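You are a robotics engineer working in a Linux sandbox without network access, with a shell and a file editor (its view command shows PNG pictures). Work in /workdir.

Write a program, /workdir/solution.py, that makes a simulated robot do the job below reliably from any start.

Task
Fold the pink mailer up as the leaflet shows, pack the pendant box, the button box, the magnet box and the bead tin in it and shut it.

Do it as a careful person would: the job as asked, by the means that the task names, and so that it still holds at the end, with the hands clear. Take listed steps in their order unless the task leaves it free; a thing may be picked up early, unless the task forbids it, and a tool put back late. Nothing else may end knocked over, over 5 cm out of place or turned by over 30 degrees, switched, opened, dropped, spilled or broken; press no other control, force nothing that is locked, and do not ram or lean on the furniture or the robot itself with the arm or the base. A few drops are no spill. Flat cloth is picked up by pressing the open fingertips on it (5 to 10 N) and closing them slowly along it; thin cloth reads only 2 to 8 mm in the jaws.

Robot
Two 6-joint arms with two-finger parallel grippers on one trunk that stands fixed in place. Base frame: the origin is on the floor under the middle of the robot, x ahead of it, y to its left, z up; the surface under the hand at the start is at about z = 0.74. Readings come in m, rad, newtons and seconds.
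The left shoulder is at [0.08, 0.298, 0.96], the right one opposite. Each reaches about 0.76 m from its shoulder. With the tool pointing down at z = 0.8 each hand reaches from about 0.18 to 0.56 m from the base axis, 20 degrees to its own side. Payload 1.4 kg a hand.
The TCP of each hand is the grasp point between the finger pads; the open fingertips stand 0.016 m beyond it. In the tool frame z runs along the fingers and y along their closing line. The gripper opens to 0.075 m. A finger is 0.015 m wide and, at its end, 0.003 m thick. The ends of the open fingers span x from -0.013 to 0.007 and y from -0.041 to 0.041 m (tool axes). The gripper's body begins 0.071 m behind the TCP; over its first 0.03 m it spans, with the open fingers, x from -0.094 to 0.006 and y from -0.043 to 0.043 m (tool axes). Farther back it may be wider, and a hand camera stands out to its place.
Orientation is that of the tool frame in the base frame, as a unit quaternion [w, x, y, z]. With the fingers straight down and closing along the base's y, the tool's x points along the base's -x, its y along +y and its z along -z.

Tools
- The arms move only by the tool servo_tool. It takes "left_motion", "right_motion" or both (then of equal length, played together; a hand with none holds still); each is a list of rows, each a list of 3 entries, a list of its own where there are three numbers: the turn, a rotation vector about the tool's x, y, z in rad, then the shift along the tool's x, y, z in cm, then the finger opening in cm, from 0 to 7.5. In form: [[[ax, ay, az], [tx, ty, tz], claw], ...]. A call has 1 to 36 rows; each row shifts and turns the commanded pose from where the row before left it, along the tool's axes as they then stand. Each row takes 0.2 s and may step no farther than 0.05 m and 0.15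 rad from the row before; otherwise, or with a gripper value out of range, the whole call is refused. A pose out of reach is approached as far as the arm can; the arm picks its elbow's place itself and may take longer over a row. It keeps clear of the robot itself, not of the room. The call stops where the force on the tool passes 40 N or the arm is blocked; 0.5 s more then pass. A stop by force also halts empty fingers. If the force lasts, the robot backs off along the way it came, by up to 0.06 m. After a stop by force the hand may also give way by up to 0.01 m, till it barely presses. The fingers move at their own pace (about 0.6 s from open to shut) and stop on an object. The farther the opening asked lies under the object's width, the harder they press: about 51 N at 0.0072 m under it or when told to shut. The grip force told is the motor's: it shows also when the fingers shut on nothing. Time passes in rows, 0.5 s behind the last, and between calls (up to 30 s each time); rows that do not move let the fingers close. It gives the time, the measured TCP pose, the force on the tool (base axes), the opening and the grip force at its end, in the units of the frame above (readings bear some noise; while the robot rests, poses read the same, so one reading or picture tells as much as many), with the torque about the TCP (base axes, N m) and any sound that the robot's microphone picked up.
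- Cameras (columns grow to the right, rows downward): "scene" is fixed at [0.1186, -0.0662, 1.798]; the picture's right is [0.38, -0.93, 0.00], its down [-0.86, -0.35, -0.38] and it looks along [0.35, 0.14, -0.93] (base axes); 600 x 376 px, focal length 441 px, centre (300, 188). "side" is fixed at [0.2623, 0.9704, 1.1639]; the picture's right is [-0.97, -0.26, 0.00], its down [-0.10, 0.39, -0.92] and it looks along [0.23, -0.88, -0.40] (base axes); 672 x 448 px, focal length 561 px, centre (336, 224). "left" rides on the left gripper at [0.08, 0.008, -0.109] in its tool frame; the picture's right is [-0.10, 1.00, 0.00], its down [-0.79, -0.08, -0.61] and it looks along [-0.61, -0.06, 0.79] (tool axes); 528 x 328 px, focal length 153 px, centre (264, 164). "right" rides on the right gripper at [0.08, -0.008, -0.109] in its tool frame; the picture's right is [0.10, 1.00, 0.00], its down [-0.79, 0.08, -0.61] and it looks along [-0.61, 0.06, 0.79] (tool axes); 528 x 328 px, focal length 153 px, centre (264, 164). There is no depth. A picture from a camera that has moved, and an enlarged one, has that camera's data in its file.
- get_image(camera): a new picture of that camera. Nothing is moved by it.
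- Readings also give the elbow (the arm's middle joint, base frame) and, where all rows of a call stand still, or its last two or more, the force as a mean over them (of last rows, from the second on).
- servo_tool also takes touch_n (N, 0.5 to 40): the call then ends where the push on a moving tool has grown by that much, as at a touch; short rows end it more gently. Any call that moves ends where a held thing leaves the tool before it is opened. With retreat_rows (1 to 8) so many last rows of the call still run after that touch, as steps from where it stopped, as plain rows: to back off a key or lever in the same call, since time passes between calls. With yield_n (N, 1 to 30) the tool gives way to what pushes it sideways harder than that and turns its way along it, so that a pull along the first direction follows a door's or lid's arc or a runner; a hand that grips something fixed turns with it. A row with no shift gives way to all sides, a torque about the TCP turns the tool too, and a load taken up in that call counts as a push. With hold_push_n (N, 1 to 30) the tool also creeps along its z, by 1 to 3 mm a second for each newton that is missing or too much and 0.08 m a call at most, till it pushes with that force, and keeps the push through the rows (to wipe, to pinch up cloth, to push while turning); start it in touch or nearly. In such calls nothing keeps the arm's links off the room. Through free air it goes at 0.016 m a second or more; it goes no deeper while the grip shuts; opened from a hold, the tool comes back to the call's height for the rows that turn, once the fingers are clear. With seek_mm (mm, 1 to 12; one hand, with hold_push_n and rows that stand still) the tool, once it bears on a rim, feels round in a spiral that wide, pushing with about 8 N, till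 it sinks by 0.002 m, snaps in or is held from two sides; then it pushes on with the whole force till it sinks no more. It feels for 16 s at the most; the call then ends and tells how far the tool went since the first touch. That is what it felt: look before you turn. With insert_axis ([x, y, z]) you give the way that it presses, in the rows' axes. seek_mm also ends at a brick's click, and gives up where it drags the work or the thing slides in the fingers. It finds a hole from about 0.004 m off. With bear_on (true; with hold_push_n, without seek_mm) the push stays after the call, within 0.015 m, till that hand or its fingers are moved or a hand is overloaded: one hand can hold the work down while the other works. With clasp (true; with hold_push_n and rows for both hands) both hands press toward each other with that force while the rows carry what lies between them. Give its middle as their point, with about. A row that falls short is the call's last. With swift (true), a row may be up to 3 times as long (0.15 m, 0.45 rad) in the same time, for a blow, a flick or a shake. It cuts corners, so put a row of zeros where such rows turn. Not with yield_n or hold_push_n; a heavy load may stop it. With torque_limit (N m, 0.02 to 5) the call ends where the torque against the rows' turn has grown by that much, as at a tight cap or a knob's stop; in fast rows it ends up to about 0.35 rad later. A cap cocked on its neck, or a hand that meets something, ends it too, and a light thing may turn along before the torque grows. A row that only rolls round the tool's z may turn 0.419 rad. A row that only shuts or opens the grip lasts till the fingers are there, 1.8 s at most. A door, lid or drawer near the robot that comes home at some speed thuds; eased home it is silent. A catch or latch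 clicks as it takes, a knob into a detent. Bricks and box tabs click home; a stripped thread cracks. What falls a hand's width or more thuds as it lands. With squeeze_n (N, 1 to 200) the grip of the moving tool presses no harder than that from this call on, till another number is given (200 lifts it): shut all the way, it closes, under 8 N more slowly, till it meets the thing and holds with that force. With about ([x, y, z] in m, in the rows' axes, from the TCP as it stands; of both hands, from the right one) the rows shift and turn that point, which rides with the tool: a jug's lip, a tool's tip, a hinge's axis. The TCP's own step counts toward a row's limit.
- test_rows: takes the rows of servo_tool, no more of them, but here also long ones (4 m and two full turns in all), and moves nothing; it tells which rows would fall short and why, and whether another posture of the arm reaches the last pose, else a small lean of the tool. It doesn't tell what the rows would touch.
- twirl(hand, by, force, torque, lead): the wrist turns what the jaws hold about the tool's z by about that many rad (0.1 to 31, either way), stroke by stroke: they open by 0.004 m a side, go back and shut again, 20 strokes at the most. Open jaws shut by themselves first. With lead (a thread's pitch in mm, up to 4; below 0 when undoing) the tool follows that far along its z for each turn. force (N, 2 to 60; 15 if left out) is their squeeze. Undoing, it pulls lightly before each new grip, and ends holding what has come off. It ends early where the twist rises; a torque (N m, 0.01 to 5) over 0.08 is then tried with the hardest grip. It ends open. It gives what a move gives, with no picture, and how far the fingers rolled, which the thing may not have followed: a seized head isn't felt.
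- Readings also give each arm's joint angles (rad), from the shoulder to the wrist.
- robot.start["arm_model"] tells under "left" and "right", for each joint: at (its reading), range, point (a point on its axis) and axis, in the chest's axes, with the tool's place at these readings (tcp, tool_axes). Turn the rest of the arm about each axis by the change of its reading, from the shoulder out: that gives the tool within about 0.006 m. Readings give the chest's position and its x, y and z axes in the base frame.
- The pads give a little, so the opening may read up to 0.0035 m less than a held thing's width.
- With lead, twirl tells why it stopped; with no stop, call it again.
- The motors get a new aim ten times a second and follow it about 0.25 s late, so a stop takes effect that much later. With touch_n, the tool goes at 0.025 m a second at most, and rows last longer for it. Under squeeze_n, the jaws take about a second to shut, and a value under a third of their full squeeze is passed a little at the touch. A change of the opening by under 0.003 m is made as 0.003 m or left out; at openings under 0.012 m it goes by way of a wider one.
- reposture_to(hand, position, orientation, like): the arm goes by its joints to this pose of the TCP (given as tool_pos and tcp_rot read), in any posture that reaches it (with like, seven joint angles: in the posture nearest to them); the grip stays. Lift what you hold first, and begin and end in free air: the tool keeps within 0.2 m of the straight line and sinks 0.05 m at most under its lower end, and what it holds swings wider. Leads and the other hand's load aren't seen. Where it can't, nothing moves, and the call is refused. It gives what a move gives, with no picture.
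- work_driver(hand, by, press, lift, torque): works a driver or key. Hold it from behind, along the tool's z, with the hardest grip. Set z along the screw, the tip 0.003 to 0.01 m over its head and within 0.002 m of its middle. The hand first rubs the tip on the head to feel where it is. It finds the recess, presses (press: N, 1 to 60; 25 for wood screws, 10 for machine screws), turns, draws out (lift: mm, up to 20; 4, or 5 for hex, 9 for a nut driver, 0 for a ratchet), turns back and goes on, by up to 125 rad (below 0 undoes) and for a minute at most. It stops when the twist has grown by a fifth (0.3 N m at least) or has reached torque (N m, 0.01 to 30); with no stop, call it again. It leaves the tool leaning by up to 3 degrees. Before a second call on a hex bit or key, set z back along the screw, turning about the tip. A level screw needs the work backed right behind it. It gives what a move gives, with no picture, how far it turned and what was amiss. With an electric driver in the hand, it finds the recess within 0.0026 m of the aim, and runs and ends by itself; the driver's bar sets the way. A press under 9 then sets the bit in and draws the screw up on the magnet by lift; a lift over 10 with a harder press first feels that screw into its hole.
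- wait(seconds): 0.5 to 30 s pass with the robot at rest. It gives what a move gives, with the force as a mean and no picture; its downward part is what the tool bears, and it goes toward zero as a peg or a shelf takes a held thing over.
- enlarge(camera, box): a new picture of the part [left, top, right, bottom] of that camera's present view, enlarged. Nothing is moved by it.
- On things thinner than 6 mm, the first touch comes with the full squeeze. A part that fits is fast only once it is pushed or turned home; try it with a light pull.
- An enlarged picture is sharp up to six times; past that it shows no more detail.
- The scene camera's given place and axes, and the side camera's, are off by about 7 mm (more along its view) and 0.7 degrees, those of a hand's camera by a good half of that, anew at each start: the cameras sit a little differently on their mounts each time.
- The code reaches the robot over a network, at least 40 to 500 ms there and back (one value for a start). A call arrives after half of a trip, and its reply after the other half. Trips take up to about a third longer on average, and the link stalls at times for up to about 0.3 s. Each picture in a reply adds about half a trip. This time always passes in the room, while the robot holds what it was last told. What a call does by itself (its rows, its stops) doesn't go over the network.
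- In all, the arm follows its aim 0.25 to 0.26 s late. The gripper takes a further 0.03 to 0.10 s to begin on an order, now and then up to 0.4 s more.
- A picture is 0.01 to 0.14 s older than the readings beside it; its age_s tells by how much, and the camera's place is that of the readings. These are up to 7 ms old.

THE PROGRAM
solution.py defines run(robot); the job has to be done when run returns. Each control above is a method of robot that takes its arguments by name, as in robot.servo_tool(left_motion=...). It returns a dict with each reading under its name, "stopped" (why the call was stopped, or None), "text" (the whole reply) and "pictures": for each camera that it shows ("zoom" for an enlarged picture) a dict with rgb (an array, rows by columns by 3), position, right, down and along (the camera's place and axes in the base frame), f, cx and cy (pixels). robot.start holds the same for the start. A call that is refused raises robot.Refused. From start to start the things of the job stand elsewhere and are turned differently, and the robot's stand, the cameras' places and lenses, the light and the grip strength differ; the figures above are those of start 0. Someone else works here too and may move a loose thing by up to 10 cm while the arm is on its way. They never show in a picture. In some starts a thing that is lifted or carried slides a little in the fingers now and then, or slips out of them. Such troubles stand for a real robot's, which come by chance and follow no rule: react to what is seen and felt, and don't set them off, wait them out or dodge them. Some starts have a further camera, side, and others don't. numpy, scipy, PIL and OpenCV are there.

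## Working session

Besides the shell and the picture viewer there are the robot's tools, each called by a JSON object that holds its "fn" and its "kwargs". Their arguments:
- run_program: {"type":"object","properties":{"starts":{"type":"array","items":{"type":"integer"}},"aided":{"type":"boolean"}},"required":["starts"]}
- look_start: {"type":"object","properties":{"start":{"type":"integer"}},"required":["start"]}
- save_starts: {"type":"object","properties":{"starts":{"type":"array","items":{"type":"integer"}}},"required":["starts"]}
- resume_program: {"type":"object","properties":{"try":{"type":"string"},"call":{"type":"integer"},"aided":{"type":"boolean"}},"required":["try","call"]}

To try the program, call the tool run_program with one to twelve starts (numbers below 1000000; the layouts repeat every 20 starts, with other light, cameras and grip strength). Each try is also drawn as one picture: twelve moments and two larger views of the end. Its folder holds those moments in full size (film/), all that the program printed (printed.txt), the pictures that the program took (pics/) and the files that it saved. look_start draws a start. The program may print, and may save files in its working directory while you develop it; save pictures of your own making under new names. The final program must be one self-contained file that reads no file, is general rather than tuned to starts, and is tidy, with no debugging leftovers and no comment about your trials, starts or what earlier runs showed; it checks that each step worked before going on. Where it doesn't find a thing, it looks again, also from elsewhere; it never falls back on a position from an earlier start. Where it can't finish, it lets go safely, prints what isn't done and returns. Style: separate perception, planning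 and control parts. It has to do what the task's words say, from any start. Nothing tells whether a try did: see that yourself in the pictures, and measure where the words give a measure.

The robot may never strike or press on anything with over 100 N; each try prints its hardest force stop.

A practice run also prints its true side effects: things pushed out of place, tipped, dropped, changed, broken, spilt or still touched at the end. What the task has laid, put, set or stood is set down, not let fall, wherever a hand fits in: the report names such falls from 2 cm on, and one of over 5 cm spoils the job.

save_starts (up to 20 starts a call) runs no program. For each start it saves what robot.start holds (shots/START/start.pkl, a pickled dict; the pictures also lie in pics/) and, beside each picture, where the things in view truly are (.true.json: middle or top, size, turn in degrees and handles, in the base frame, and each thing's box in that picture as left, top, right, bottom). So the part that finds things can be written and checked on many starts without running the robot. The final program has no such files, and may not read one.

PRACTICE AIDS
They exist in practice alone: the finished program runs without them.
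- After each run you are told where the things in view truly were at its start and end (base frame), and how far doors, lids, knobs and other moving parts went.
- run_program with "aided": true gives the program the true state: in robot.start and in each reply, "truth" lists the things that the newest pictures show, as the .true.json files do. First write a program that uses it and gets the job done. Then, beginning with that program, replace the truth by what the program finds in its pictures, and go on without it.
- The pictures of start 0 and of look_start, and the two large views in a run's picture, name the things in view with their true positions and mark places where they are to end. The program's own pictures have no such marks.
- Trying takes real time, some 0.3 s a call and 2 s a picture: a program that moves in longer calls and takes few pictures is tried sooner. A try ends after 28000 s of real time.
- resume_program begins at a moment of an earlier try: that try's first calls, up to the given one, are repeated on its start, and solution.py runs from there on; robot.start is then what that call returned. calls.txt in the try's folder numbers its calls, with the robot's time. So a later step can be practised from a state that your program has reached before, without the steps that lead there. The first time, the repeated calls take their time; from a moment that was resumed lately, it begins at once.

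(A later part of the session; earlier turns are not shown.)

{"fn": "run_program", "kwargs": {"starts": [2,3,6,10,11,16], "aided": true}}

```text
start 2: the program ran to its end; ended at 143 s after 134 calls; force stops 0; side effects: order box left inner is still touched; picture: runs/058_start2/film.png
truly, at the start (base frame, m): pink mailer middle [0.497, -0.066, 0.741], turned -36.0 degrees; pendant box middle [0.348, 0.298, 0.748], turned 89.0 degrees; pink mailer inside top [0.499, -0.063, 0.743], turned -36.0 degrees; button box middle [0.456, 0.28, 0.748], turned -98.0 degrees; magnet box middle [0.321, -0.323, 0.748], turned 168.0 degrees; bead tin middle [0.549, -0.307, 0.748], turned -94.0 degrees; pink mailer left inner wall middle [0.331, 0.054, 0.741], turned to 0.0 degrees (shut 90.0, open 0.0); pink mailer left wall top middle [0.364, 0.03, 0.741], turned to 0.0 degrees (shut 90.0, open 0.0); pink mailer left front ear middle [0.362, -0.077, 0.741], turned to -0.0 degrees (shut 90.0, open 0.0); pink mailer left outer wall middle [0.398, 0.006, 0.741], turned to -0.0 degrees (shut 90.0, open 0.0); pink mailer front wall middle [0.444, -0.139, 0.741], turned to -0.0 degrees (shut 90.0, open 0.0); pink mailer left back ear middle [0.466, 0.066, 0.741], turned to 0.0 degrees (shut 90.0, open 0.0); pink mailer right front ear middle [0.528, -0.198, 0.741], turned to -0.0 degrees (shut 90.0, open 0.0); pink mailer left lid wing middle [0.52, 0.136, 0.741], turned to 0.0 degrees (shut 90.0, open 0.0); pink mailer back wall middle [0.55, 0.007, 0.741], turned to -0.0 degrees (shut 90.0, open 0.0); pink mailer right outer wall middle [0.596, -0.138, 0.741], turned to -0.0 degrees (shut 90.0, open 0.0)
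truly, at the end (base frame, m): pink mailer middle [0.338, -0.005, 0.742], turned -89.0 degrees; pendant box middle [0.447, 0.386, 0.748], turned 103.0 degrees; pink mailer inside top [0.342, -0.005, 0.743], turned -89.0 degrees; button box middle [0.342, 0.372, 0.748], turned -81.0 degrees; magnet box middle [0.443, -0.384, 0.748], turned 161.0 degrees; bead tin middle [0.332, -0.399, 0.748], turned -113.0 degrees; pink mailer left inner wall middle [0.336, 0.188, 0.769], turned to 44.3 degrees (shut 90.0, open 0.0); pink mailer left wall top middle [0.336, 0.159, 0.742], turned to 2.2 degrees (shut 90.0, open 0.0); pink mailer left outer wall middle [0.337, 0.117, 0.742], turned to -0.0 degrees (shut 90.0, open 0.0); pink mailer left back ear middle [0.426, 0.099, 0.742], turned to 0.0 degrees (shut 90.0, open 0.0); pink mailer left front ear middle [0.249, 0.097, 0.742], turned to 0.2 degrees (shut 90.0, open 0.0); pink mailer right back ear middle [0.428, -0.107, 0.742], turned to 0.2 degrees (shut 90.0, open 0.0); pink mailer right wall top middle [0.34, -0.169, 0.742], turned to 0.4 degrees (shut 90.0, open 0.0); pink mailer right outer wall middle [0.34, -0.127, 0.742], turned to 0.0 degrees (shut 90.0, open 0.0); pink mailer right inner wall middle [0.341, -0.21, 0.742], turned to 0.1 degrees (shut 90.0, open 0.0); pink mailer left lid wing middle [0.514, 0.097, 0.742], turned to 0.1 degrees (shut 90.0, open 0.0)
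truly, parts that move: pink mailer left inner wall turns from 90 (shut) to 0 (open) degrees: 0 at the start, 0 to 85.4 on the way, 44.3 at the end; pink mailer left wall top turns from 90 (shut) to 0 (open) degrees: 0 at the start, 0 to 14.8 on the way, 2.2 at the end; pink mailer left front ear turns from 90 (shut) to 0 (open) degrees: -0 at the start, -0 to 0.2 on the way, 0.2 at the end; pink mailer left outer wall turns from 90 (shut) to 0 (open) degrees: -0 at the start, -0.1 to -0 on the way, -0 at the end; pink mailer front wall turns from 90 (shut) to 0 (open) degrees: -0 at the start, -0 to 0.1 on the way, 0.1 at the end; pink mailer left back ear turns from 90 (shut) to 0 (open) degrees: 0 at the start, -0.1 to 0 on the way, 0 at the end; pink mailer right front ear turns from 90 (shut) to 0 (open) degrees: -0 at the start, -0 to 0.2 on the way, 0.2 at the end; pink mailer left lid wing turns from 90 (shut) to 0 (open) degrees: 0 at the start, 0 to 0.1 on the way, 0.1 at the end

start 3: the program ran to its end; ended at 368 s after 251 calls; force stops 0; side effects: order box left side is still touched; order box left inner is still touched; picture: runs/058_start3/film.png
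truly, at the start (base frame, m): pink mailer middle [0.353, -0.019, 0.741], turned -69.0 degrees; pendant box middle [0.447, 0.404, 0.748], turned -177.0 degrees; pink mailer inside top [0.356, -0.017, 0.743], turned -69.0 degrees; button box middle [0.418, 0.262, 0.748], turned -9.0 degrees; magnet box middle [0.533, -0.173, 0.748], turned -53.0 degrees; bead tin middle [0.32, -0.257, 0.748], turned -112.0 degrees; pink mailer left wall top middle [0.295, 0.135, 0.741], turned to 0.0 degrees (shut 90.0, open 0.0); pink mailer left outer wall middle [0.31, 0.096, 0.741], turned to -0.0 degrees (shut 90.0, open 0.0); pink mailer left inner wall middle [0.28, 0.173, 0.741], turned to 0.0 degrees (shut 90.0, open 0.0); pink mailer left back ear middle [0.399, 0.109, 0.741], turned to 0.0 degrees (shut 90.0, open 0.0); pink mailer left front ear middle [0.234, 0.047, 0.741], turned to -0.0 degrees (shut 90.0, open 0.0); pink mailer right front ear middle [0.306, -0.146, 0.741], turned to -0.0 degrees (shut 90.0, open 0.0); pink mailer right outer wall middle [0.395, -0.133, 0.741], turned to -0.0 degrees (shut 90.0, open 0.0); pink mailer front wall middle [0.269, -0.05, 0.741], turned to -0.0 degrees (shut 90.0, open 0.0); pink mailer back wall middle [0.437, 0.013, 0.741], turned to -0.0 degrees (shut 90.0, open 0.0); pink mailer right wall top middle [0.41, -0.172, 0.741], turned to 0.0 degrees (shut 90.0, open 0.0)
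truly, at the end (base frame, m): pink mailer middle [0.45, 0.009, 0.742], turned -86.0 degrees; pendant box middle [0.447, 0.404, 0.748], turned -177.0 degrees; pink mailer inside top [0.454, 0.009, 0.743], turned -86.0 degrees; button box middle [0.344, 0.381, 0.748], turned 13.0 degrees; magnet box middle [0.435, -0.379, 0.748], turned -80.0 degrees; bead tin middle [0.332, -0.38, 0.748], turned -138.0 degrees; pink mailer left inner wall middle [0.445, 0.086, 0.781], turned to 93.1 degrees (shut 90.0, open 0.0); pink mailer left outer wall middle [0.445, 0.092, 0.78], turned to 89.9 degrees (shut 90.0, open 0.0); pink mailer left back ear middle [0.475, 0.091, 0.779], turned to 89.5 degrees (shut 90.0, open 0.0); pink mailer left wall top middle [0.445, 0.089, 0.819], turned to 87.3 degrees (shut 90.0, open 0.0); pink mailer left front ear middle [0.415, 0.087, 0.779], turned to 89.5 degrees (shut 90.0, open 0.0); pink mailer right lid wing middle [0.512, -0.088, 0.867], turned to 0.1 degrees (shut 90.0, open 0.0); pink mailer back wall middle [0.503, 0.012, 0.78], turned to 88.2 degrees (shut 90.0, open 0.0); pink mailer left lid wing middle [0.5, 0.112, 0.867], turned to 0.2 degrees (shut 90.0, open 0.0); pink mailer front wall middle [0.397, 0.006, 0.78], turned to 88.0 degrees (shut 90.0, open 0.0); pink mailer right inner wall middle [0.462, -0.187, 0.765], turned to 37.0 degrees (shut 90.0, open 0.0)
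truly, parts that move: pink mailer left wall top turns from 90 (shut) to 0 (open) degrees: 0 at the start, -0.4 to 87.5 on the way, 87.3 at the end; pink mailer left outer wall turns from 90 (shut) to 0 (open) degrees: -0 at the start, -0.2 to 90.4 on the way, 89.9 at the end; pink mailer left inner wall turns from 90 (shut) to 0 (open) degrees: 0 at the start, 0 to 130.9 on the way, 93.1 at the end; pink mailer left back ear turns from 90 (shut) to 0 (open) degrees: 0 at the start, -28.2 to 146.2 on the way, 89.5 at the end; pink mailer left front ear turns from 90 (shut) to 0 (open) degrees: -0 at the start, -26.3 to 161 on the way, 89.5 at the end; pink mailer right front ear turns from 90 (shut) to 0 (open) degrees: -0 at the start, -26.9 to 43.9 on the way, -2 at the end; pink mailer right outer wall turns from 90 (shut) to 0 (open) degrees: -0 at the start, -0.4 to 5.9 on the way, 0.2 at the end; pink mailer front wall turns from 90 (shut) to 0 (open) degrees: -0 at the start, -0 to 147.9 on the way, 88 at the end

start 6: the program ran to its end; ended at 530 s after 270 calls; force stops 0; side effects: order box left side is still touched; order box left inner is still touched; picture: runs/058_start6/film.png
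truly, at the start (base frame, m): pink mailer middle [0.338, -0.009, 0.741], turned -88.0 degrees; pendant box middle [0.331, 0.31, 0.748], turned -82.0 degrees; pink mailer inside top [0.342, -0.008, 0.743], turned -88.0 degrees; button box middle [0.439, 0.269, 0.748], turned 50.0 degrees; magnet box middle [0.295, -0.321, 0.748], turned 90.0 degrees; bead tin middle [0.217, -0.218, 0.748], turned -86.0 degrees; pink mailer right wall top middle [0.345, -0.172, 0.741], turned to 0.0 degrees (shut 90.0, open 0.0); pink mailer right inner wall middle [0.347, -0.213, 0.741], turned to 0.0 degrees (shut 90.0, open 0.0); pink mailer left outer wall middle [0.332, 0.113, 0.741], turned to -0.0 degrees (shut 90.0, open 0.0); pink mailer left wall top middle [0.33, 0.155, 0.741], turned to 0.0 degrees (shut 90.0, open 0.0); pink mailer right outer wall middle [0.343, -0.13, 0.741], turned to -0.0 degrees (shut 90.0, open 0.0); pink mailer left front ear middle [0.245, 0.09, 0.741], turned to -0.0 degrees (shut 90.0, open 0.0); pink mailer left inner wall middle [0.329, 0.196, 0.741], turned to 0.0 degrees (shut 90.0, open 0.0); pink mailer right back ear middle [0.431, -0.107, 0.741], turned to 0.0 degrees (shut 90.0, open 0.0); pink mailer left back ear middle [0.422, 0.098, 0.741], turned to 0.0 degrees (shut 90.0, open 0.0); pink mailer right front ear middle [0.254, -0.115, 0.741], turned to -0.0 degrees (shut 90.0, open 0.0)
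truly, at the end (base frame, m): pink mailer middle [0.471, 0.007, 0.742], turned -85.0 degrees; pendant box middle [0.437, 0.381, 0.748], turned -95.0 degrees; pink mailer inside top [0.475, 0.008, 0.743], turned -85.0 degrees; button box middle [0.404, 0.48, 0.748], turned 81.0 degrees; magnet box middle [0.444, -0.382, 0.748], turned 83.0 degrees; bead tin middle [0.342, -0.4, 0.748], turned -133.0 degrees; pink mailer left inner wall middle [0.464, 0.084, 0.782], turned to 92.0 degrees (shut 90.0, open 0.0); pink mailer left outer wall middle [0.464, 0.09, 0.781], turned to 89.7 degrees (shut 90.0, open 0.0); pink mailer left back ear middle [0.493, 0.09, 0.78], turned to 89.5 degrees (shut 90.0, open 0.0); pink mailer left front ear middle [0.434, 0.084, 0.78], turned to 89.5 degrees (shut 90.0, open 0.0); pink mailer left wall top middle [0.464, 0.087, 0.819], turned to 88.4 degrees (shut 90.0, open 0.0); pink mailer back wall middle [0.524, 0.012, 0.78], turned to 88.3 degrees (shut 90.0, open 0.0); pink mailer front wall middle [0.419, 0.002, 0.78], turned to 88.0 degrees (shut 90.0, open 0.0); pink mailer left lid wing middle [0.517, 0.112, 0.868], turned to -0.1 degrees (shut 90.0, open 0.0); pink mailer right lid wing middle [0.536, -0.087, 0.867], turned to -0.1 degrees (shut 90.0, open 0.0); pink mailer right inner wall middle [0.491, -0.196, 0.747], turned to 7.2 degrees (shut 90.0, open 0.0)
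truly, parts that move: pink mailer right wall top turns from 90 (shut) to 0 (open) degrees: 0 at the start, -1.7 to 13.7 on the way, 0.8 at the end; pink mailer right inner wall turns from 90 (shut) to 0 (open) degrees: 0 at the start, 0 to 25.9 on the way, 7.2 at the end; pink mailer left outer wall turns from 90 (shut) to 0 (open) degrees: -0 at the start, -0.6 to 90.6 on the way, 89.7 at the end; pink mailer left wall top turns from 90 (shut) to 0 (open) degrees: 0 at the start, -0.8 to 88.5 on the way, 88.4 at the end; pink mailer right outer wall turns from 90 (shut) to 0 (open) degrees: -0 at the start, -0.5 to 4 on the way, 0.3 at the end; pink mailer left front ear turns from 90 (shut) to 0 (open) degrees: -0 at the start, -27.8 to 172 on the way, 89.5 at the end; pink mailer left inner wall turns from 90 (shut) to 0 (open) degrees: 0 at the start, 0 to 131.8 on the way, 92 at the end; pink mailer right back ear turns from 90 (shut) to 0 (open) degrees: 0 at the start, -26 to 43.4 on the way, -3.9 at the end

start 10: the program ran to its end; ended at 156 s after 127 calls; force stops 0; side effects: order box left inner is still touched; picture: runs/058_start10/film.png
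truly, at the start (base frame, m): pink mailer middle [0.457, -0.012, 0.741], turned -69.0 degrees; pendant box middle [0.395, 0.279, 0.748], turned -52.0 degrees; pink mailer inside top [0.461, -0.011, 0.743], turned -69.0 degrees; button box middle [0.541, 0.277, 0.748], turned -139.0 degrees; magnet box middle [0.673, -0.22, 0.748], turned -70.0 degrees; bead tin middle [0.489, -0.35, 0.748], turned -11.0 degrees; pink mailer right front ear middle [0.411, -0.14, 0.741], turned to -0.0 degrees (shut 90.0, open 0.0); pink mailer front wall middle [0.373, -0.044, 0.741], turned to -0.0 degrees (shut 90.0, open 0.0); pink mailer right outer wall middle [0.5, -0.127, 0.741], turned to -0.0 degrees (shut 90.0, open 0.0); pink mailer right wall top middle [0.515, -0.166, 0.741], turned to 0.0 degrees (shut 90.0, open 0.0); pink mailer right inner wall middle [0.53, -0.204, 0.741], turned to 0.0 degrees (shut 90.0, open 0.0); pink mailer left front ear middle [0.338, 0.053, 0.741], turned to -0.0 degrees (shut 90.0, open 0.0); pink mailer right back ear middle [0.576, -0.077, 0.741], turned to 0.0 degrees (shut 90.0, open 0.0); pink mailer back wall middle [0.542, 0.019, 0.741], turned to -0.0 degrees (shut 90.0, open 0.0); pink mailer left outer wall middle [0.414, 0.102, 0.741], turned to -0.0 degrees (shut 90.0, open 0.0); pink mailer left wall top middle [0.399, 0.141, 0.741], turned to 0.0 degrees (shut 90.0, open 0.0)
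truly, at the end (base frame, m): pink mailer middle [0.362, -0.002, 0.742], turned -88.0 degrees; pendant box middle [0.426, 0.381, 0.748], turned -36.0 degrees; pink mailer inside top [0.366, -0.002, 0.743], turned -88.0 degrees; button box middle [0.396, 0.477, 0.748], turned -110.0 degrees; magnet box middle [0.389, -0.398, 0.748], turned -94.0 degrees; bead tin middle [0.498, -0.384, 0.748], turned -10.0 degrees; pink mailer left inner wall middle [0.354, 0.196, 0.763], turned to 32.6 degrees (shut 90.0, open 0.0); pink mailer left wall top middle [0.356, 0.162, 0.742], turned to 1.3 degrees (shut 90.0, open 0.0); pink mailer left outer wall middle [0.357, 0.12, 0.741], turned to -0.0 degrees (shut 90.0, open 0.0); pink mailer left back ear middle [0.447, 0.104, 0.742], turned to 0.0 degrees (shut 90.0, open 0.0); pink mailer left front ear middle [0.27, 0.098, 0.742], turned to -0.0 degrees (shut 90.0, open 0.0); pink mailer right wall top middle [0.368, -0.165, 0.742], turned to 0.3 degrees (shut 90.0, open 0.0); pink mailer right inner wall middle [0.37, -0.206, 0.742], turned to 0.0 degrees (shut 90.0, open 0.0); pink mailer right back ear middle [0.455, -0.101, 0.742], turned to 0.1 degrees (shut 90.0, open 0.0); pink mailer right outer wall middle [0.367, -0.124, 0.742], turned to 0.0 degrees (shut 90.0, open 0.0); pink mailer left lid wing middle [0.535, 0.105, 0.742], turned to 0.0 degrees (shut 90.0, open 0.0)
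truly, parts that move: pink mailer right front ear turns from 90 (shut) to 0 (open) degrees: -0 at the start, -0 to 0.1 on the way, 0.1 at the end; pink mailer front wall turns from 90 (shut) to 0 (open) degrees: -0 at the start, -0 to 0.1 on the way, 0 at the end; pink mailer right outer wall turns from 90 (shut) to 0 (open) degrees: -0 at the start, -0 to 0.1 on the way, 0 at the end; pink mailer right wall top turns from 90 (shut) to 0 (open) degrees: 0 at the start, 0 to 0.3 on the way, 0.3 at the end; pink mailer right inner wall turns from 90 (shut) to 0 (open) degrees: 0 at the start, 0 to 0.1 on the way, 0 at the end; pink mailer left front ear turns from 90 (shut) to 0 (open) degrees: -0 at the start, -0 to -0 on the way, -0 at the end; pink mailer right back ear turns from 90 (shut) to 0 (open) degrees: 0 at the start, 0 to 0.1 on the way, 0.1 at the end; pink mailer back wall turns from 90 (shut) to 0 (open) degrees: -0 at the start, -0 to -0 on the way, 0 at the end

start 11: the program ran to its end; ended at 427 s after 269 calls; force stops 0; side effects: order box front is still touched; order box right front ear is still touched; order box left side is still touched; order box left inner is still touched; picture: runs/058_start11/film.png
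truly, at the start (base frame, m): pink mailer middle [0.252, 0.054, 0.741], turned -68.0 degrees; pendant box middle [0.299, 0.359, 0.748], turned -22.0 degrees; pink mailer inside top [0.255, 0.056, 0.743], turned -68.0 degrees; button box middle [0.454, 0.33, 0.748], turned 1.0 degrees; magnet box middle [0.379, -0.221, 0.748], turned 41.0 degrees; bead tin middle [0.541, -0.109, 0.748], turned -10.0 degrees; pink mailer left lid wing middle [0.379, 0.213, 0.741], turned to 0.0 degrees (shut 90.0, open 0.0); pink mailer left back ear middle [0.296, 0.183, 0.741], turned to 0.0 degrees (shut 90.0, open 0.0); pink mailer right outer wall middle [0.297, -0.059, 0.741], turned to -0.0 degrees (shut 90.0, open 0.0); pink mailer right front ear middle [0.207, -0.074, 0.741], turned to -0.0 degrees (shut 90.0, open 0.0); pink mailer right wall top middle [0.312, -0.098, 0.741], turned to 0.0 degrees (shut 90.0, open 0.0); pink mailer left wall top middle [0.191, 0.207, 0.741], turned to 0.0 degrees (shut 90.0, open 0.0); pink mailer right back ear middle [0.372, -0.008, 0.741], turned to 0.0 degrees (shut 90.0, open 0.0); pink mailer left inner wall middle [0.176, 0.244, 0.741], turned to 0.0 degrees (shut 90.0, open 0.0); pink mailer right inner wall middle [0.327, -0.136, 0.741], turned to 0.0 degrees (shut 90.0, open 0.0); pink mailer front wall middle [0.168, 0.021, 0.741], turned to -0.0 degrees (shut 90.0, open 0.0)
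truly, at the end (base frame, m): pink mailer middle [0.45, 0.006, 0.742], turned -88.0 degrees; pendant box middle [0.416, 0.426, 0.748], turned -16.0 degrees; pink mailer inside top [0.454, 0.006, 0.744], turned -88.0 degrees; button box middle [0.51, 0.381, 0.748], turned 7.0 degrees; magnet box middle [0.437, -0.378, 0.748], turned 17.0 degrees; bead tin middle [0.536, -0.396, 0.748], turned -44.0 degrees; pink mailer left outer wall middle [0.447, 0.089, 0.781], turned to 89.7 degrees (shut 90.0, open 0.0); pink mailer left inner wall middle [0.448, 0.079, 0.785], turned to 109.0 degrees (shut 90.0, open 0.0); pink mailer left back ear middle [0.483, 0.087, 0.783], turned to 89.4 degrees (shut 90.0, open 0.0); pink mailer right front ear middle [0.4, -0.099, 0.779], turned to -2.2 degrees (shut 90.0, open 0.0); pink mailer left front ear middle [0.417, 0.085, 0.781], turned to 89.5 degrees (shut 90.0, open 0.0); pink mailer left wall top middle [0.448, 0.086, 0.821], turned to 65.4 degrees (shut 90.0, open 0.0); pink mailer front wall middle [0.397, 0.004, 0.781], turned to 86.9 degrees (shut 90.0, open 0.0); pink mailer right outer wall middle [0.455, -0.116, 0.742], turned to 0.3 degrees (shut 90.0, open 0.0); pink mailer back wall middle [0.509, 0.008, 0.78], turned to 79.5 degrees (shut 90.0, open 0.0); pink mailer left lid wing middle [0.521, 0.108, 0.866], turned to 0.8 degrees (shut 90.0, open 0.0)
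truly, parts that move: pink mailer left lid wing turns from 90 (shut) to 0 (open) degrees: 0 at the start, 0 to 1.3 on the way, 0.8 at the end; pink mailer left back ear turns from 90 (shut) to 0 (open) degrees: 0 at the start, -19.2 to 144.2 on the way, 89.4 at the end; pink mailer right outer wall turns from 90 (shut) to 0 (open) degrees: -0 at the start, -0.8 to 4.2 on the way, 0.3 at the end; pink mailer right front ear turns from 90 (shut) to 0 (open) degrees: -0 at the start, -27.8 to 44.3 on the way, -2.2 at the end; pink mailer right wall top turns from 90 (shut) to 0 (open) degrees: 0 at the start, 0 to 13.7 on the way, 0.9 at the end; pink mailer left wall top turns from 90 (shut) to 0 (open) degrees: 0 at the start, -2 to 69.8 on the way, 65.4 at the end; pink mailer right back ear turns from 90 (shut) to 0 (open) degrees: 0 at the start, -20.1 to 42.4 on the way, -1.8 at the end; pink mailer left inner wall turns from 90 (shut) to 0 (open) degrees: 0 at the start, 0 to 130.8 on the way, 109 at the end

start 16: the program ran to its end; ended at 187 s after 132 calls; force stops 0; side effects: none; picture: runs/058_start16/film.png
truly, at the start (base frame, m): pink mailer middle [0.384, 0.004, 0.741], turned -94.0 degrees; pendant box middle [0.564, 0.199, 0.748], turned 64.0 degrees; pink mailer inside top [0.388, 0.003, 0.743], turned -94.0 degrees; button box middle [0.535, 0.317, 0.748], turned 130.0 degrees; magnet box middle [0.49, -0.245, 0.748], turned 169.0 degrees; bead tin middle [0.35, -0.351, 0.748], turned 58.0 degrees; pink mailer left inner wall middle [0.396, 0.208, 0.741], turned to 0.0 degrees (shut 90.0, open 0.0); pink mailer left wall top middle [0.394, 0.167, 0.741], turned to 0.0 degrees (shut 90.0, open 0.0); pink mailer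 right inner wall middle [0.371, -0.201, 0.741], turned to 0.0 degrees (shut 90.0, open 0.0); pink mailer left front ear middle [0.302, 0.112, 0.741], turned to -0.0 degrees (shut 90.0, open 0.0); pink mailer left outer wall middle [0.391, 0.125, 0.741], turned to -0.0 degrees (shut 90.0, open 0.0); pink mailer right wall top middle [0.374, -0.16, 0.741], turned to 0.0 degrees (shut 90.0, open 0.0)
truly, at the end (base frame, m): pink mailer middle [0.335, 0.002, 0.741], turned -91.0 degrees; pendant box middle [0.432, 0.384, 0.748], turned 82.0 degrees; pink mailer inside top [0.339, 0.002, 0.743], turned -91.0 degrees; button box middle [0.398, 0.486, 0.748], turned 155.0 degrees; magnet box middle [0.452, -0.383, 0.748], turned 150.0 degrees; bead tin middle [0.348, -0.398, 0.748], turned 49.0 degrees; pink mailer left inner wall middle [0.339, 0.207, 0.745], turned to 2.1 degrees (shut 90.0, open 0.0); pink mailer left wall top middle [0.338, 0.166, 0.742], turned to 2.2 degrees (shut 90.0, open 0.0); pink mailer left outer wall middle [0.338, 0.124, 0.742], turned to 0.0 degrees (shut 90.0, open 0.0); pink mailer right inner wall middle [0.331, -0.202, 0.742], turned to -0.0 degrees (shut 90.0, open 0.0); pink mailer left back ear middle [0.426, 0.103, 0.742], turned to 0.0 degrees (shut 90.0, open 0.0); pink mailer right wall top middle [0.332, -0.161, 0.742], turned to 0.5 degrees (shut 90.0, open 0.0); pink mailer left front ear middle [0.249, 0.107, 0.742], turned to 0.2 degrees (shut 90.0, open 0.0); pink mailer right outer wall middle [0.333, -0.12, 0.742], turned to 0.1 degrees (shut 90.0, open 0.0); pink mailer right front ear middle [0.245, -0.099, 0.742], turned to 0.2 degrees (shut 90.0, open 0.0); pink mailer left lid wing middle [0.514, 0.099, 0.742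], turned to 0.2 degrees (shut 90.0, open 0.0)
truly, parts that move: pink mailer left inner wall turns from 90 (shut) to 0 (open) degrees: 0 at the start, 0 to 17.7 on the way, 2.1 at the end; pink mailer left wall top turns from 90 (shut) to 0 (open) degrees: 0 at the start, 0 to 17 on the way, 2.2 at the end; pink mailer right inner wall turns from 90 (shut) to 0 (open) degrees: 0 at the start, 0 to 0 on the way, -0 at the end; pink mailer left front ear turns from 90 (shut) to 0 (open) degrees: -0 at the start, -0 to 0.2 on the way, 0.2 at the end; pink mailer left outer wall turns from 90 (shut) to 0 (open) degrees: -0 at the start, -0.1 to 0.1 on the way, 0 at the end; pink mailer right wall top turns from 90 (shut) to 0 (open) degrees: 0 at the start, 0 to 0.5 on the way, 0.5 at the end; pink mailer right outer wall turns from 90 (shut) to 0 (open) degrees: -0 at the start, -0.1 to 0.1 on the way, 0.1 at the end; pink mailer right front ear turns from 90 (shut) to 0 (open) degrees: -0 at the start, -0 to 0.2 on the way, 0.2 at the end
```

```bash
cd /workdir; for s in 2 10 16; do echo "## $s"; sed -n '/checkpoint crease/,$p' runs/058_start$s/log.txt | cut -c1-260; done; for s in 3 6 11; do echo "## $s"; tail -22 runs/058_start$s/log.txt | cut -c1-260; done
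```

```text
## 2
== checkpoint crease call 116 t113
118 t118 pin |r 17,22,2 lag 13,3,-17 F 4,0,27 | 
120 t122 table 1.4 |l -254,21,1 lag -1,4,-5 F -1,0,21 w50 | 
121 t123 edge 251.2 |l -251,21,2 lag 27,6,2 F -9,2,11 w51 | 
122 t125 lift 30 |l -228,21,37 lag 27,12,4 F -9,-2,2 w51 | LI=13 LT=12
123 t126 lift 42 |l -223,21,50 lag 18,10,3 F -4,0,1 w51 |r 17,21,2 lag 13,3,-17 F 4,0,26 | LI=21 LT=15
125 t130 creased |l -164,21,79 lag -1,3,-2 F -1,0,8 w50 | LI=85 LT=4
   see 131 (337,-4,-88.3) sc 0.59 miss [-0.7 -0.7] -0.1 LT=7/3 LI=38/45
== checkpoint back call 131 t135
133 t141 gripped |l -199,23,40 lag -1,1,1 F 0,-1,1 |box -2,-2,2 -0 t0 | LI=44 LT=2
   [134] right hand out of reach, approached as far as the arm can: row 9 (row 9: joint 4 at its end (1 is at the shoulder); short by 0.005 m and 0.035 rad)
FAILURE Failure('a move was stopped: hand out of reach, approached as far as the arm can: row 9 (row 9: joint 4 at its end (1 is at the shoulder); short by 0.005 m and 0.035 rad)') [('stages', 1819), ('backear', 1858), ('crease_by_ear', 1415), ('move', 1092)]
## 10
== checkpoint crease call 109 t123
111 t129 pin |r 20,25,0 lag 10,-1,-18 F 4,1,27 | 
113 t133 table 1.3 |l -255,23,1 lag 0,1,-5 F 0,0,16 w50 | 
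114 t134 edge 249.5 |l -250,23,2 lag 26,3,2 F -9,1,11 w51 | 
115 t137 lift 30 |l -228,25,37 lag 29,7,4 F -9,2,2 w51 | LI=14 LT=12
116 t138 lift 42 |l -222,25,50 lag 19,5,3 F -4,-2,2 w51 |r 20,25,0 lag 10,-1,-18 F 4,1,25 | LI=23 LT=15
118 t142 creased |l -168,25,77 lag 5,-2,1 F -2,0,2 w50 | LI=64 LO=7
   see 124 (373,-3,-88.0) sc 0.59 miss [-0.2 -0. ] 0.3 LT=7/2 LI=29/32
== checkpoint back call 124 t148
126 t154 gripped |l -207,25,33 lag 0,-1,-3 F 0,0,1 w2 | LI=32 LT=1 LO=-0
   [127] right hand out of reach, approached as far as the arm can: row 8 (row 8: joint 4 at its end (1 is at the shoulder); short by 0.007 m and 0.052 rad)
FAILURE Failure('a move was stopped: hand out of reach, approached as far as the arm can: row 8 (row 8: joint 4 at its end (1 is at the shoulder); short by 0.007 m and 0.052 rad)') [('stages', 1819), ('backear', 1858), ('crease_by_ear', 1415), ('move', 1092)]
## 16
== checkpoint crease call 116 t154
118 t161 pin |r 22,23,1 lag 10,2,-17 F 5,0,27 | 
120 t165 table 0.0 |l -256,21,0 lag 1,4,-4 F -2,2,18 w50 | 
121 t167 edge 252.2 |l -252,21,0 lag 28,4,3 F -10,0,19 w50 | 
122 t169 lift 30 |l -230,20,33 lag 27,10,6 F -9,-1,1 w51 | LI=12 LT=12
123 t171 lift 42 |l -224,20,46 lag 18,8,5 F -4,1,1 w50 |r 21,22,1 lag 10,2,-17 F 6,1,26 | LI=18 LT=17
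125 t176 creased |l -166,21,72 lag 1,2,4 F 0,-1,0 w50 | LT=2 LI=2
   see 131 (342,-0,-91.0) sc 0.67 miss [0.3 0.2] -0.0 LT=5/2 LI=-3/2
== checkpoint back call 131 t181
   [132] left hand out of reach, approached as far as the arm can: row 13 (row 13: joint 4 at its end (1 is at the shoulder); short by 0.01 m and 0.122 rad)
FAILURE Failure('a move was stopped: hand out of reach, approached as far as the arm can: row 13 (row 13: joint 4 at its end (1 is at the shoulder); short by 0.01 m and 0.122 rad)') [('backear', 1858), ('grip', 1162), ('go', 1121), ('move', 1092)]
## 3
220 t327 outer creased |l -99,-11,134 lag 12,1,-2 F -3,-1,3 w2 |r 60,-54,45 lag -3,-2,1 F 3,-2,1 w2 |box -2,-1,2 -1 t1 | LI=29 LO=71 LBE=86
223 t331 let go |l -176,-22,185 lag 1,-2,1 F 0,-1,-1 w36 |box -2,-1,1 +0 t0 | LI=33 BW=82
225 t335 scoop |l -126,-8,39 lag 2,-2,-1 F -1,-1,3 w62 |r 60,-53,45 lag -2,-2,2 F 3,-1,3 w2 |box -3,-1,1 +0 t0 | LT=2 LO=80 LI=44
226 t337 scooped |l -83,7,60 lag 10,-1,4 F -4,-2,2 w68 |r 57,-52,45 lag -8,-2,4 F 2,3,1 w2 |box -4,2,2 -2 t0 | LI=79 LT=11 LO=90 LBE=90 BW=80
   [228] stopped in row 2 (left hand): the held thing left the tool; the commanded pose is now the measured one
   [229] stopped in row 2 (left hand): the held thing left the tool; the commanded pose is now the measured one
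230 t343 rolled |l -75,16,28 lag -2,-2,-3 F -1,-2,2 w16 |r 62,-53,46 lag -1,-5,0 F 0,0,-1 w2 |box 0,0,2 -1 t0 | LI=123 RFE=-2 LFE=90 LT=50
== checkpoint llock call 230 t343
233 t346 closed |l -79,16,21 lag -3,-3,-3 F 1,1,2 w9 |r 62,-53,45 lag -1,-4,0 F 1,0,0 w2 | LI=121 LT=59
234 t347 press 2 |l -81,16,18 lag -3,-5,-11 F 0,-4,17 w9 |box -1,-1,2 -1 t0 | LI=108 LT=72
235 t348 press 8 |l -81,16,17 lag -7,-11,-15 F -1,-5,25 w9 |box -1,-1,2 -1 t0 | LI=104 LT=76
236 t349 press 14 |l -82,13,14 lag -9,-16,-18 F -2,-1,27 w9 |box -1,-1,2 -1 t0 | 
237 t350 press 19 |l -83,12,11 lag -12,-20,-19 F 0,-4,29 w9 |box -1,-1,2 -1 t0 | LI=102 LT=78
   [238] heard: click
238 t351 press 23 |l -84,11,9 lag -14,-24,-21 F -2,-7,32 w9 |box 0,-1,2 -1 t0 | LI=100 LT=80
240 t355 pressed home |l -83,12,10 lag -14,-25,-21 F 3,-3,30 w12 |box 0,-1,2 -1 t0 | LI=93 LT=87 BW=82
242 t358 eased |l -80,12,20 lag 0,1,2 F 1,0,-1 w16 |box -1,-3,2 -1 t0 | BW=87
244 t361 gripped |l -80,11,38 lag 1,1,0 F 0,-1,1 w9 |box -2,-5,2 +0 t0 | 
   see 250 (459,8,-87.0) sc 0.63 miss [ 1.6 -0.3] 0.4 FW=88/88 BW=89/88 LI=90/93 RT=7/1 RI=30/37
== checkpoint rears call 250 t365
   [251] right hand out of reach, approached as far as the arm can: row 10 (row 10: joint 4 at its end (1 is at the shoulder); short by 0.007 m and 0.07 rad)
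FAILURE Failure('a move was stopped: hand out of reach, approached as far as the arm can: row 10 (row 10: joint 4 at its end (1 is at the shoulder); short by 0.007 m and 0.07 rad)') [('rears', 1868), ('start_back_ear', 1495), ('go', 1121), ('move', 1092)]
## 6
   see 237 (468,-1,-84.5) sc 0.57 miss [1.3 0.6] -0.0 FW=70/87 BW=86/86 LFE=95/101 LBE=90/81 LT=7/0 LI=35/42 RFE=0/-4 RT=5/1 RI=-1/7
== checkpoint lside call 237 t457
240 t467 gripped |l -203,-13,37 lag -1,1,-1 F 1,-1,1 w2 |box 2,2,2 -1 t0 | LO=-1 BW=85
242 t475 outer creased |l -97,-13,134 lag 11,3,-2 F -2,0,2 w2 |r 64,-52,46 lag -7,-4,0 F 1,0,3 w2 |box 3,2,2 -1 t0 | LI=31 LO=69
245 t481 let go |l -172,-27,185 lag 0,1,1 F 0,-2,-1 w36 |box 2,3,2 -1 t0 | LI=35 BW=83
247 t485 scoop |l -124,-12,41 lag 0,1,-3 F -1,1,2 w62 |r 63,-53,46 lag -6,-4,0 F 1,1,2 w2 |box 2,3,2 -1 t0 | LT=2 LO=78 LI=47 LBE=86
248 t488 scooped |l -79,3,61 lag 7,2,4 F -2,2,-1 w68 |r 61,-50,47 lag -11,-5,2 F 3,-1,0 w2 |box 1,7,2 -2 t0 | LI=79 LT=9 LO=91 LBE=92 BW=81
   [250] stopped in row 3 (left hand): the held thing left the tool; the commanded pose is now the measured one
251 t494 rolled |l -71,16,27 lag -3,-1,-2 F 0,0,4 w16 |r 65,-53,47 lag -2,-7,-1 F 1,4,1 w2 |box 5,5,1 -2 t0 | LI=123 LFE=90 LBE=90 LT=50
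== checkpoint llock call 251 t494
254 t499 closed |l -77,15,21 lag -5,-2,-3 F 0,-1,3 w9 |r 64,-54,47 lag 0,-6,-1 F -1,1,1 w2 |box 3,4,1 -1 t0 | LI=120 LT=60
255 t500 press 2 |l -78,15,18 lag -6,-4,-11 F 0,-6,19 w9 |box 3,4,2 -1 t0 | LI=110 LT=70 FW=86
256 t502 press 8 |l -79,15,17 lag -9,-11,-15 F -2,-7,24 w9 |box 3,3,2 -1 t0 | LI=102 LT=78
   [257] heard: click
257 t503 press 14 |l -80,14,13 lag -12,-16,-18 F -1,-5,27 w9 |box 3,4,2 -1 t0 | LI=100 LT=81
259 t509 pressed home |l -80,11,9 lag -17,-23,-21 F 3,-3,27 w12 |box 3,3,2 -2 t0 | LI=92 LT=88 BW=82
261 t513 eased |l -79,12,21 lag -1,1,1 F 0,1,0 w16 |box 3,2,2 -1 t0 | BW=88
263 t517 gripped |l -79,11,37 lag -1,1,1 F 0,1,0 w9 | 
   see 269 (475,5,-84.7) sc 0.69 miss [ 1.5 -1.2] 0.2 FW=66/88 BW=88/88 LFE=95/90 RFE=0/-3 RT=5/1 RI=-1/7
== checkpoint rears call 269 t524
   [270] right hand out of reach, approached as far as the arm can: row 8 (row 8: joint 4 at its end (1 is at the shoulder); short by 0.009 m and 0.087 rad)
FAILURE Failure('a move was stopped: hand out of reach, approached as far as the arm can: row 8 (row 8: joint 4 at its end (1 is at the shoulder); short by 0.009 m and 0.087 rad)') [('rears', 1868), ('start_back_ear', 1495), ('go', 1121), ('move', 1092)]
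## 11
242 t394 closed |l -79,14,20 lag -3,-1,-2 F -1,-3,5 w9 |r 64,-53,46 lag -3,-4,0 F 0,0,-1 w2 |box 1,3,2 -0 t0 | LT=59
243 t395 press 2 |l -80,14,18 lag -4,-3,-10 F -3,-7,25 w9 |box 1,3,2 -0 t0 | LI=119 LT=61
244 t396 press 8 |l -80,13,16 lag -7,-9,-15 F 0,-3,29 w9 |box 1,3,2 -0 t0 | LI=117 LT=63
245 t397 press 14 |l -81,12,13 lag -11,-14,-17 F -1,-4,29 w9 |box 1,3,2 -0 t0 | 
246 t398 press 19 |l -82,10,10 lag -13,-18,-19 F -2,-7,31 w9 |box 1,3,2 -0 t0 | LI=115 LT=65
247 t399 press 23 |l -83,9,9 lag -15,-22,-21 F -1,-5,36 w9 |box 1,3,2 -0 t0 | 
249 t402 eased |l -78,14,22 lag -2,-1,0 F 2,0,0 w16 |box -2,1,2 -0 t1 | LI=109
252 t406 closed |l -79,14,20 lag -4,-1,-2 F -1,-2,4 w9 |r 63,-54,46 lag -2,-3,0 F 0,1,-2 w2 | LI=116 LT=63
253 t407 press 2 |l -80,14,18 lag -5,-3,-11 F -1,-4,24 w9 |box 0,2,2 -0 t0 | 
254 t408 press 8 |l -81,14,16 lag -8,-9,-15 F -2,-7,28 w9 |box 1,2,2 -0 t0 | 
255 t409 press 14 |l -82,11,13 lag -10,-13,-17 F -1,-4,28 w9 |box 1,2,2 -0 t0 | 
256 t410 press 19 |l -83,10,11 lag -13,-18,-19 F -2,-5,30 w9 |box 1,2,2 -0 t0 | 
257 t411 press 23 |l -83,9,10 lag -15,-22,-21 F 0,-2,39 w9 |box 1,2,2 -0 t0 | 
259 t414 eased |l -77,14,22 lag -2,-1,0 F 1,0,1 w16 | LI=110
262 t417 closed |l -80,14,21 lag -6,-1,-2 F 0,-2,4 w10 |r 63,-54,46 lag -2,-3,0 F 0,0,-2 w2 | LI=118
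263 t419 press 2 |l -81,15,18 lag -6,-4,-11 F -1,-3,21 w10 |box 0,2,2 -0 t0 | LI=115 LT=65
264 t420 press 8 |l -81,15,17 lag -9,-10,-15 F -1,-9,26 w10 |box 0,2,2 -0 t0 | LI=113 LT=67
265 t421 press 14 |l -82,13,13 lag -12,-14,-17 F -1,-3,28 w10 |box 0,2,2 -0 t0 | 
266 t422 press 19 |l -84,11,11 lag -13,-18,-18 F 2,-1,30 w10 | LI=111 LT=69
267 t423 press 23 |l -84,10,10 lag -15,-22,-21 F 1,-2,35 w10 |box 1,1,2 -1 t0 | 
269 t426 eased |l -78,14,22 lag -2,-1,0 F 1,-1,0 w16 |box -2,-1,2 -0 t0 | LI=109 LT=65
FAILURE Failure('the tab of the left wall did not click home') [('stages', 1819), ('f', 1871), ('lock_side', 1614)]
```

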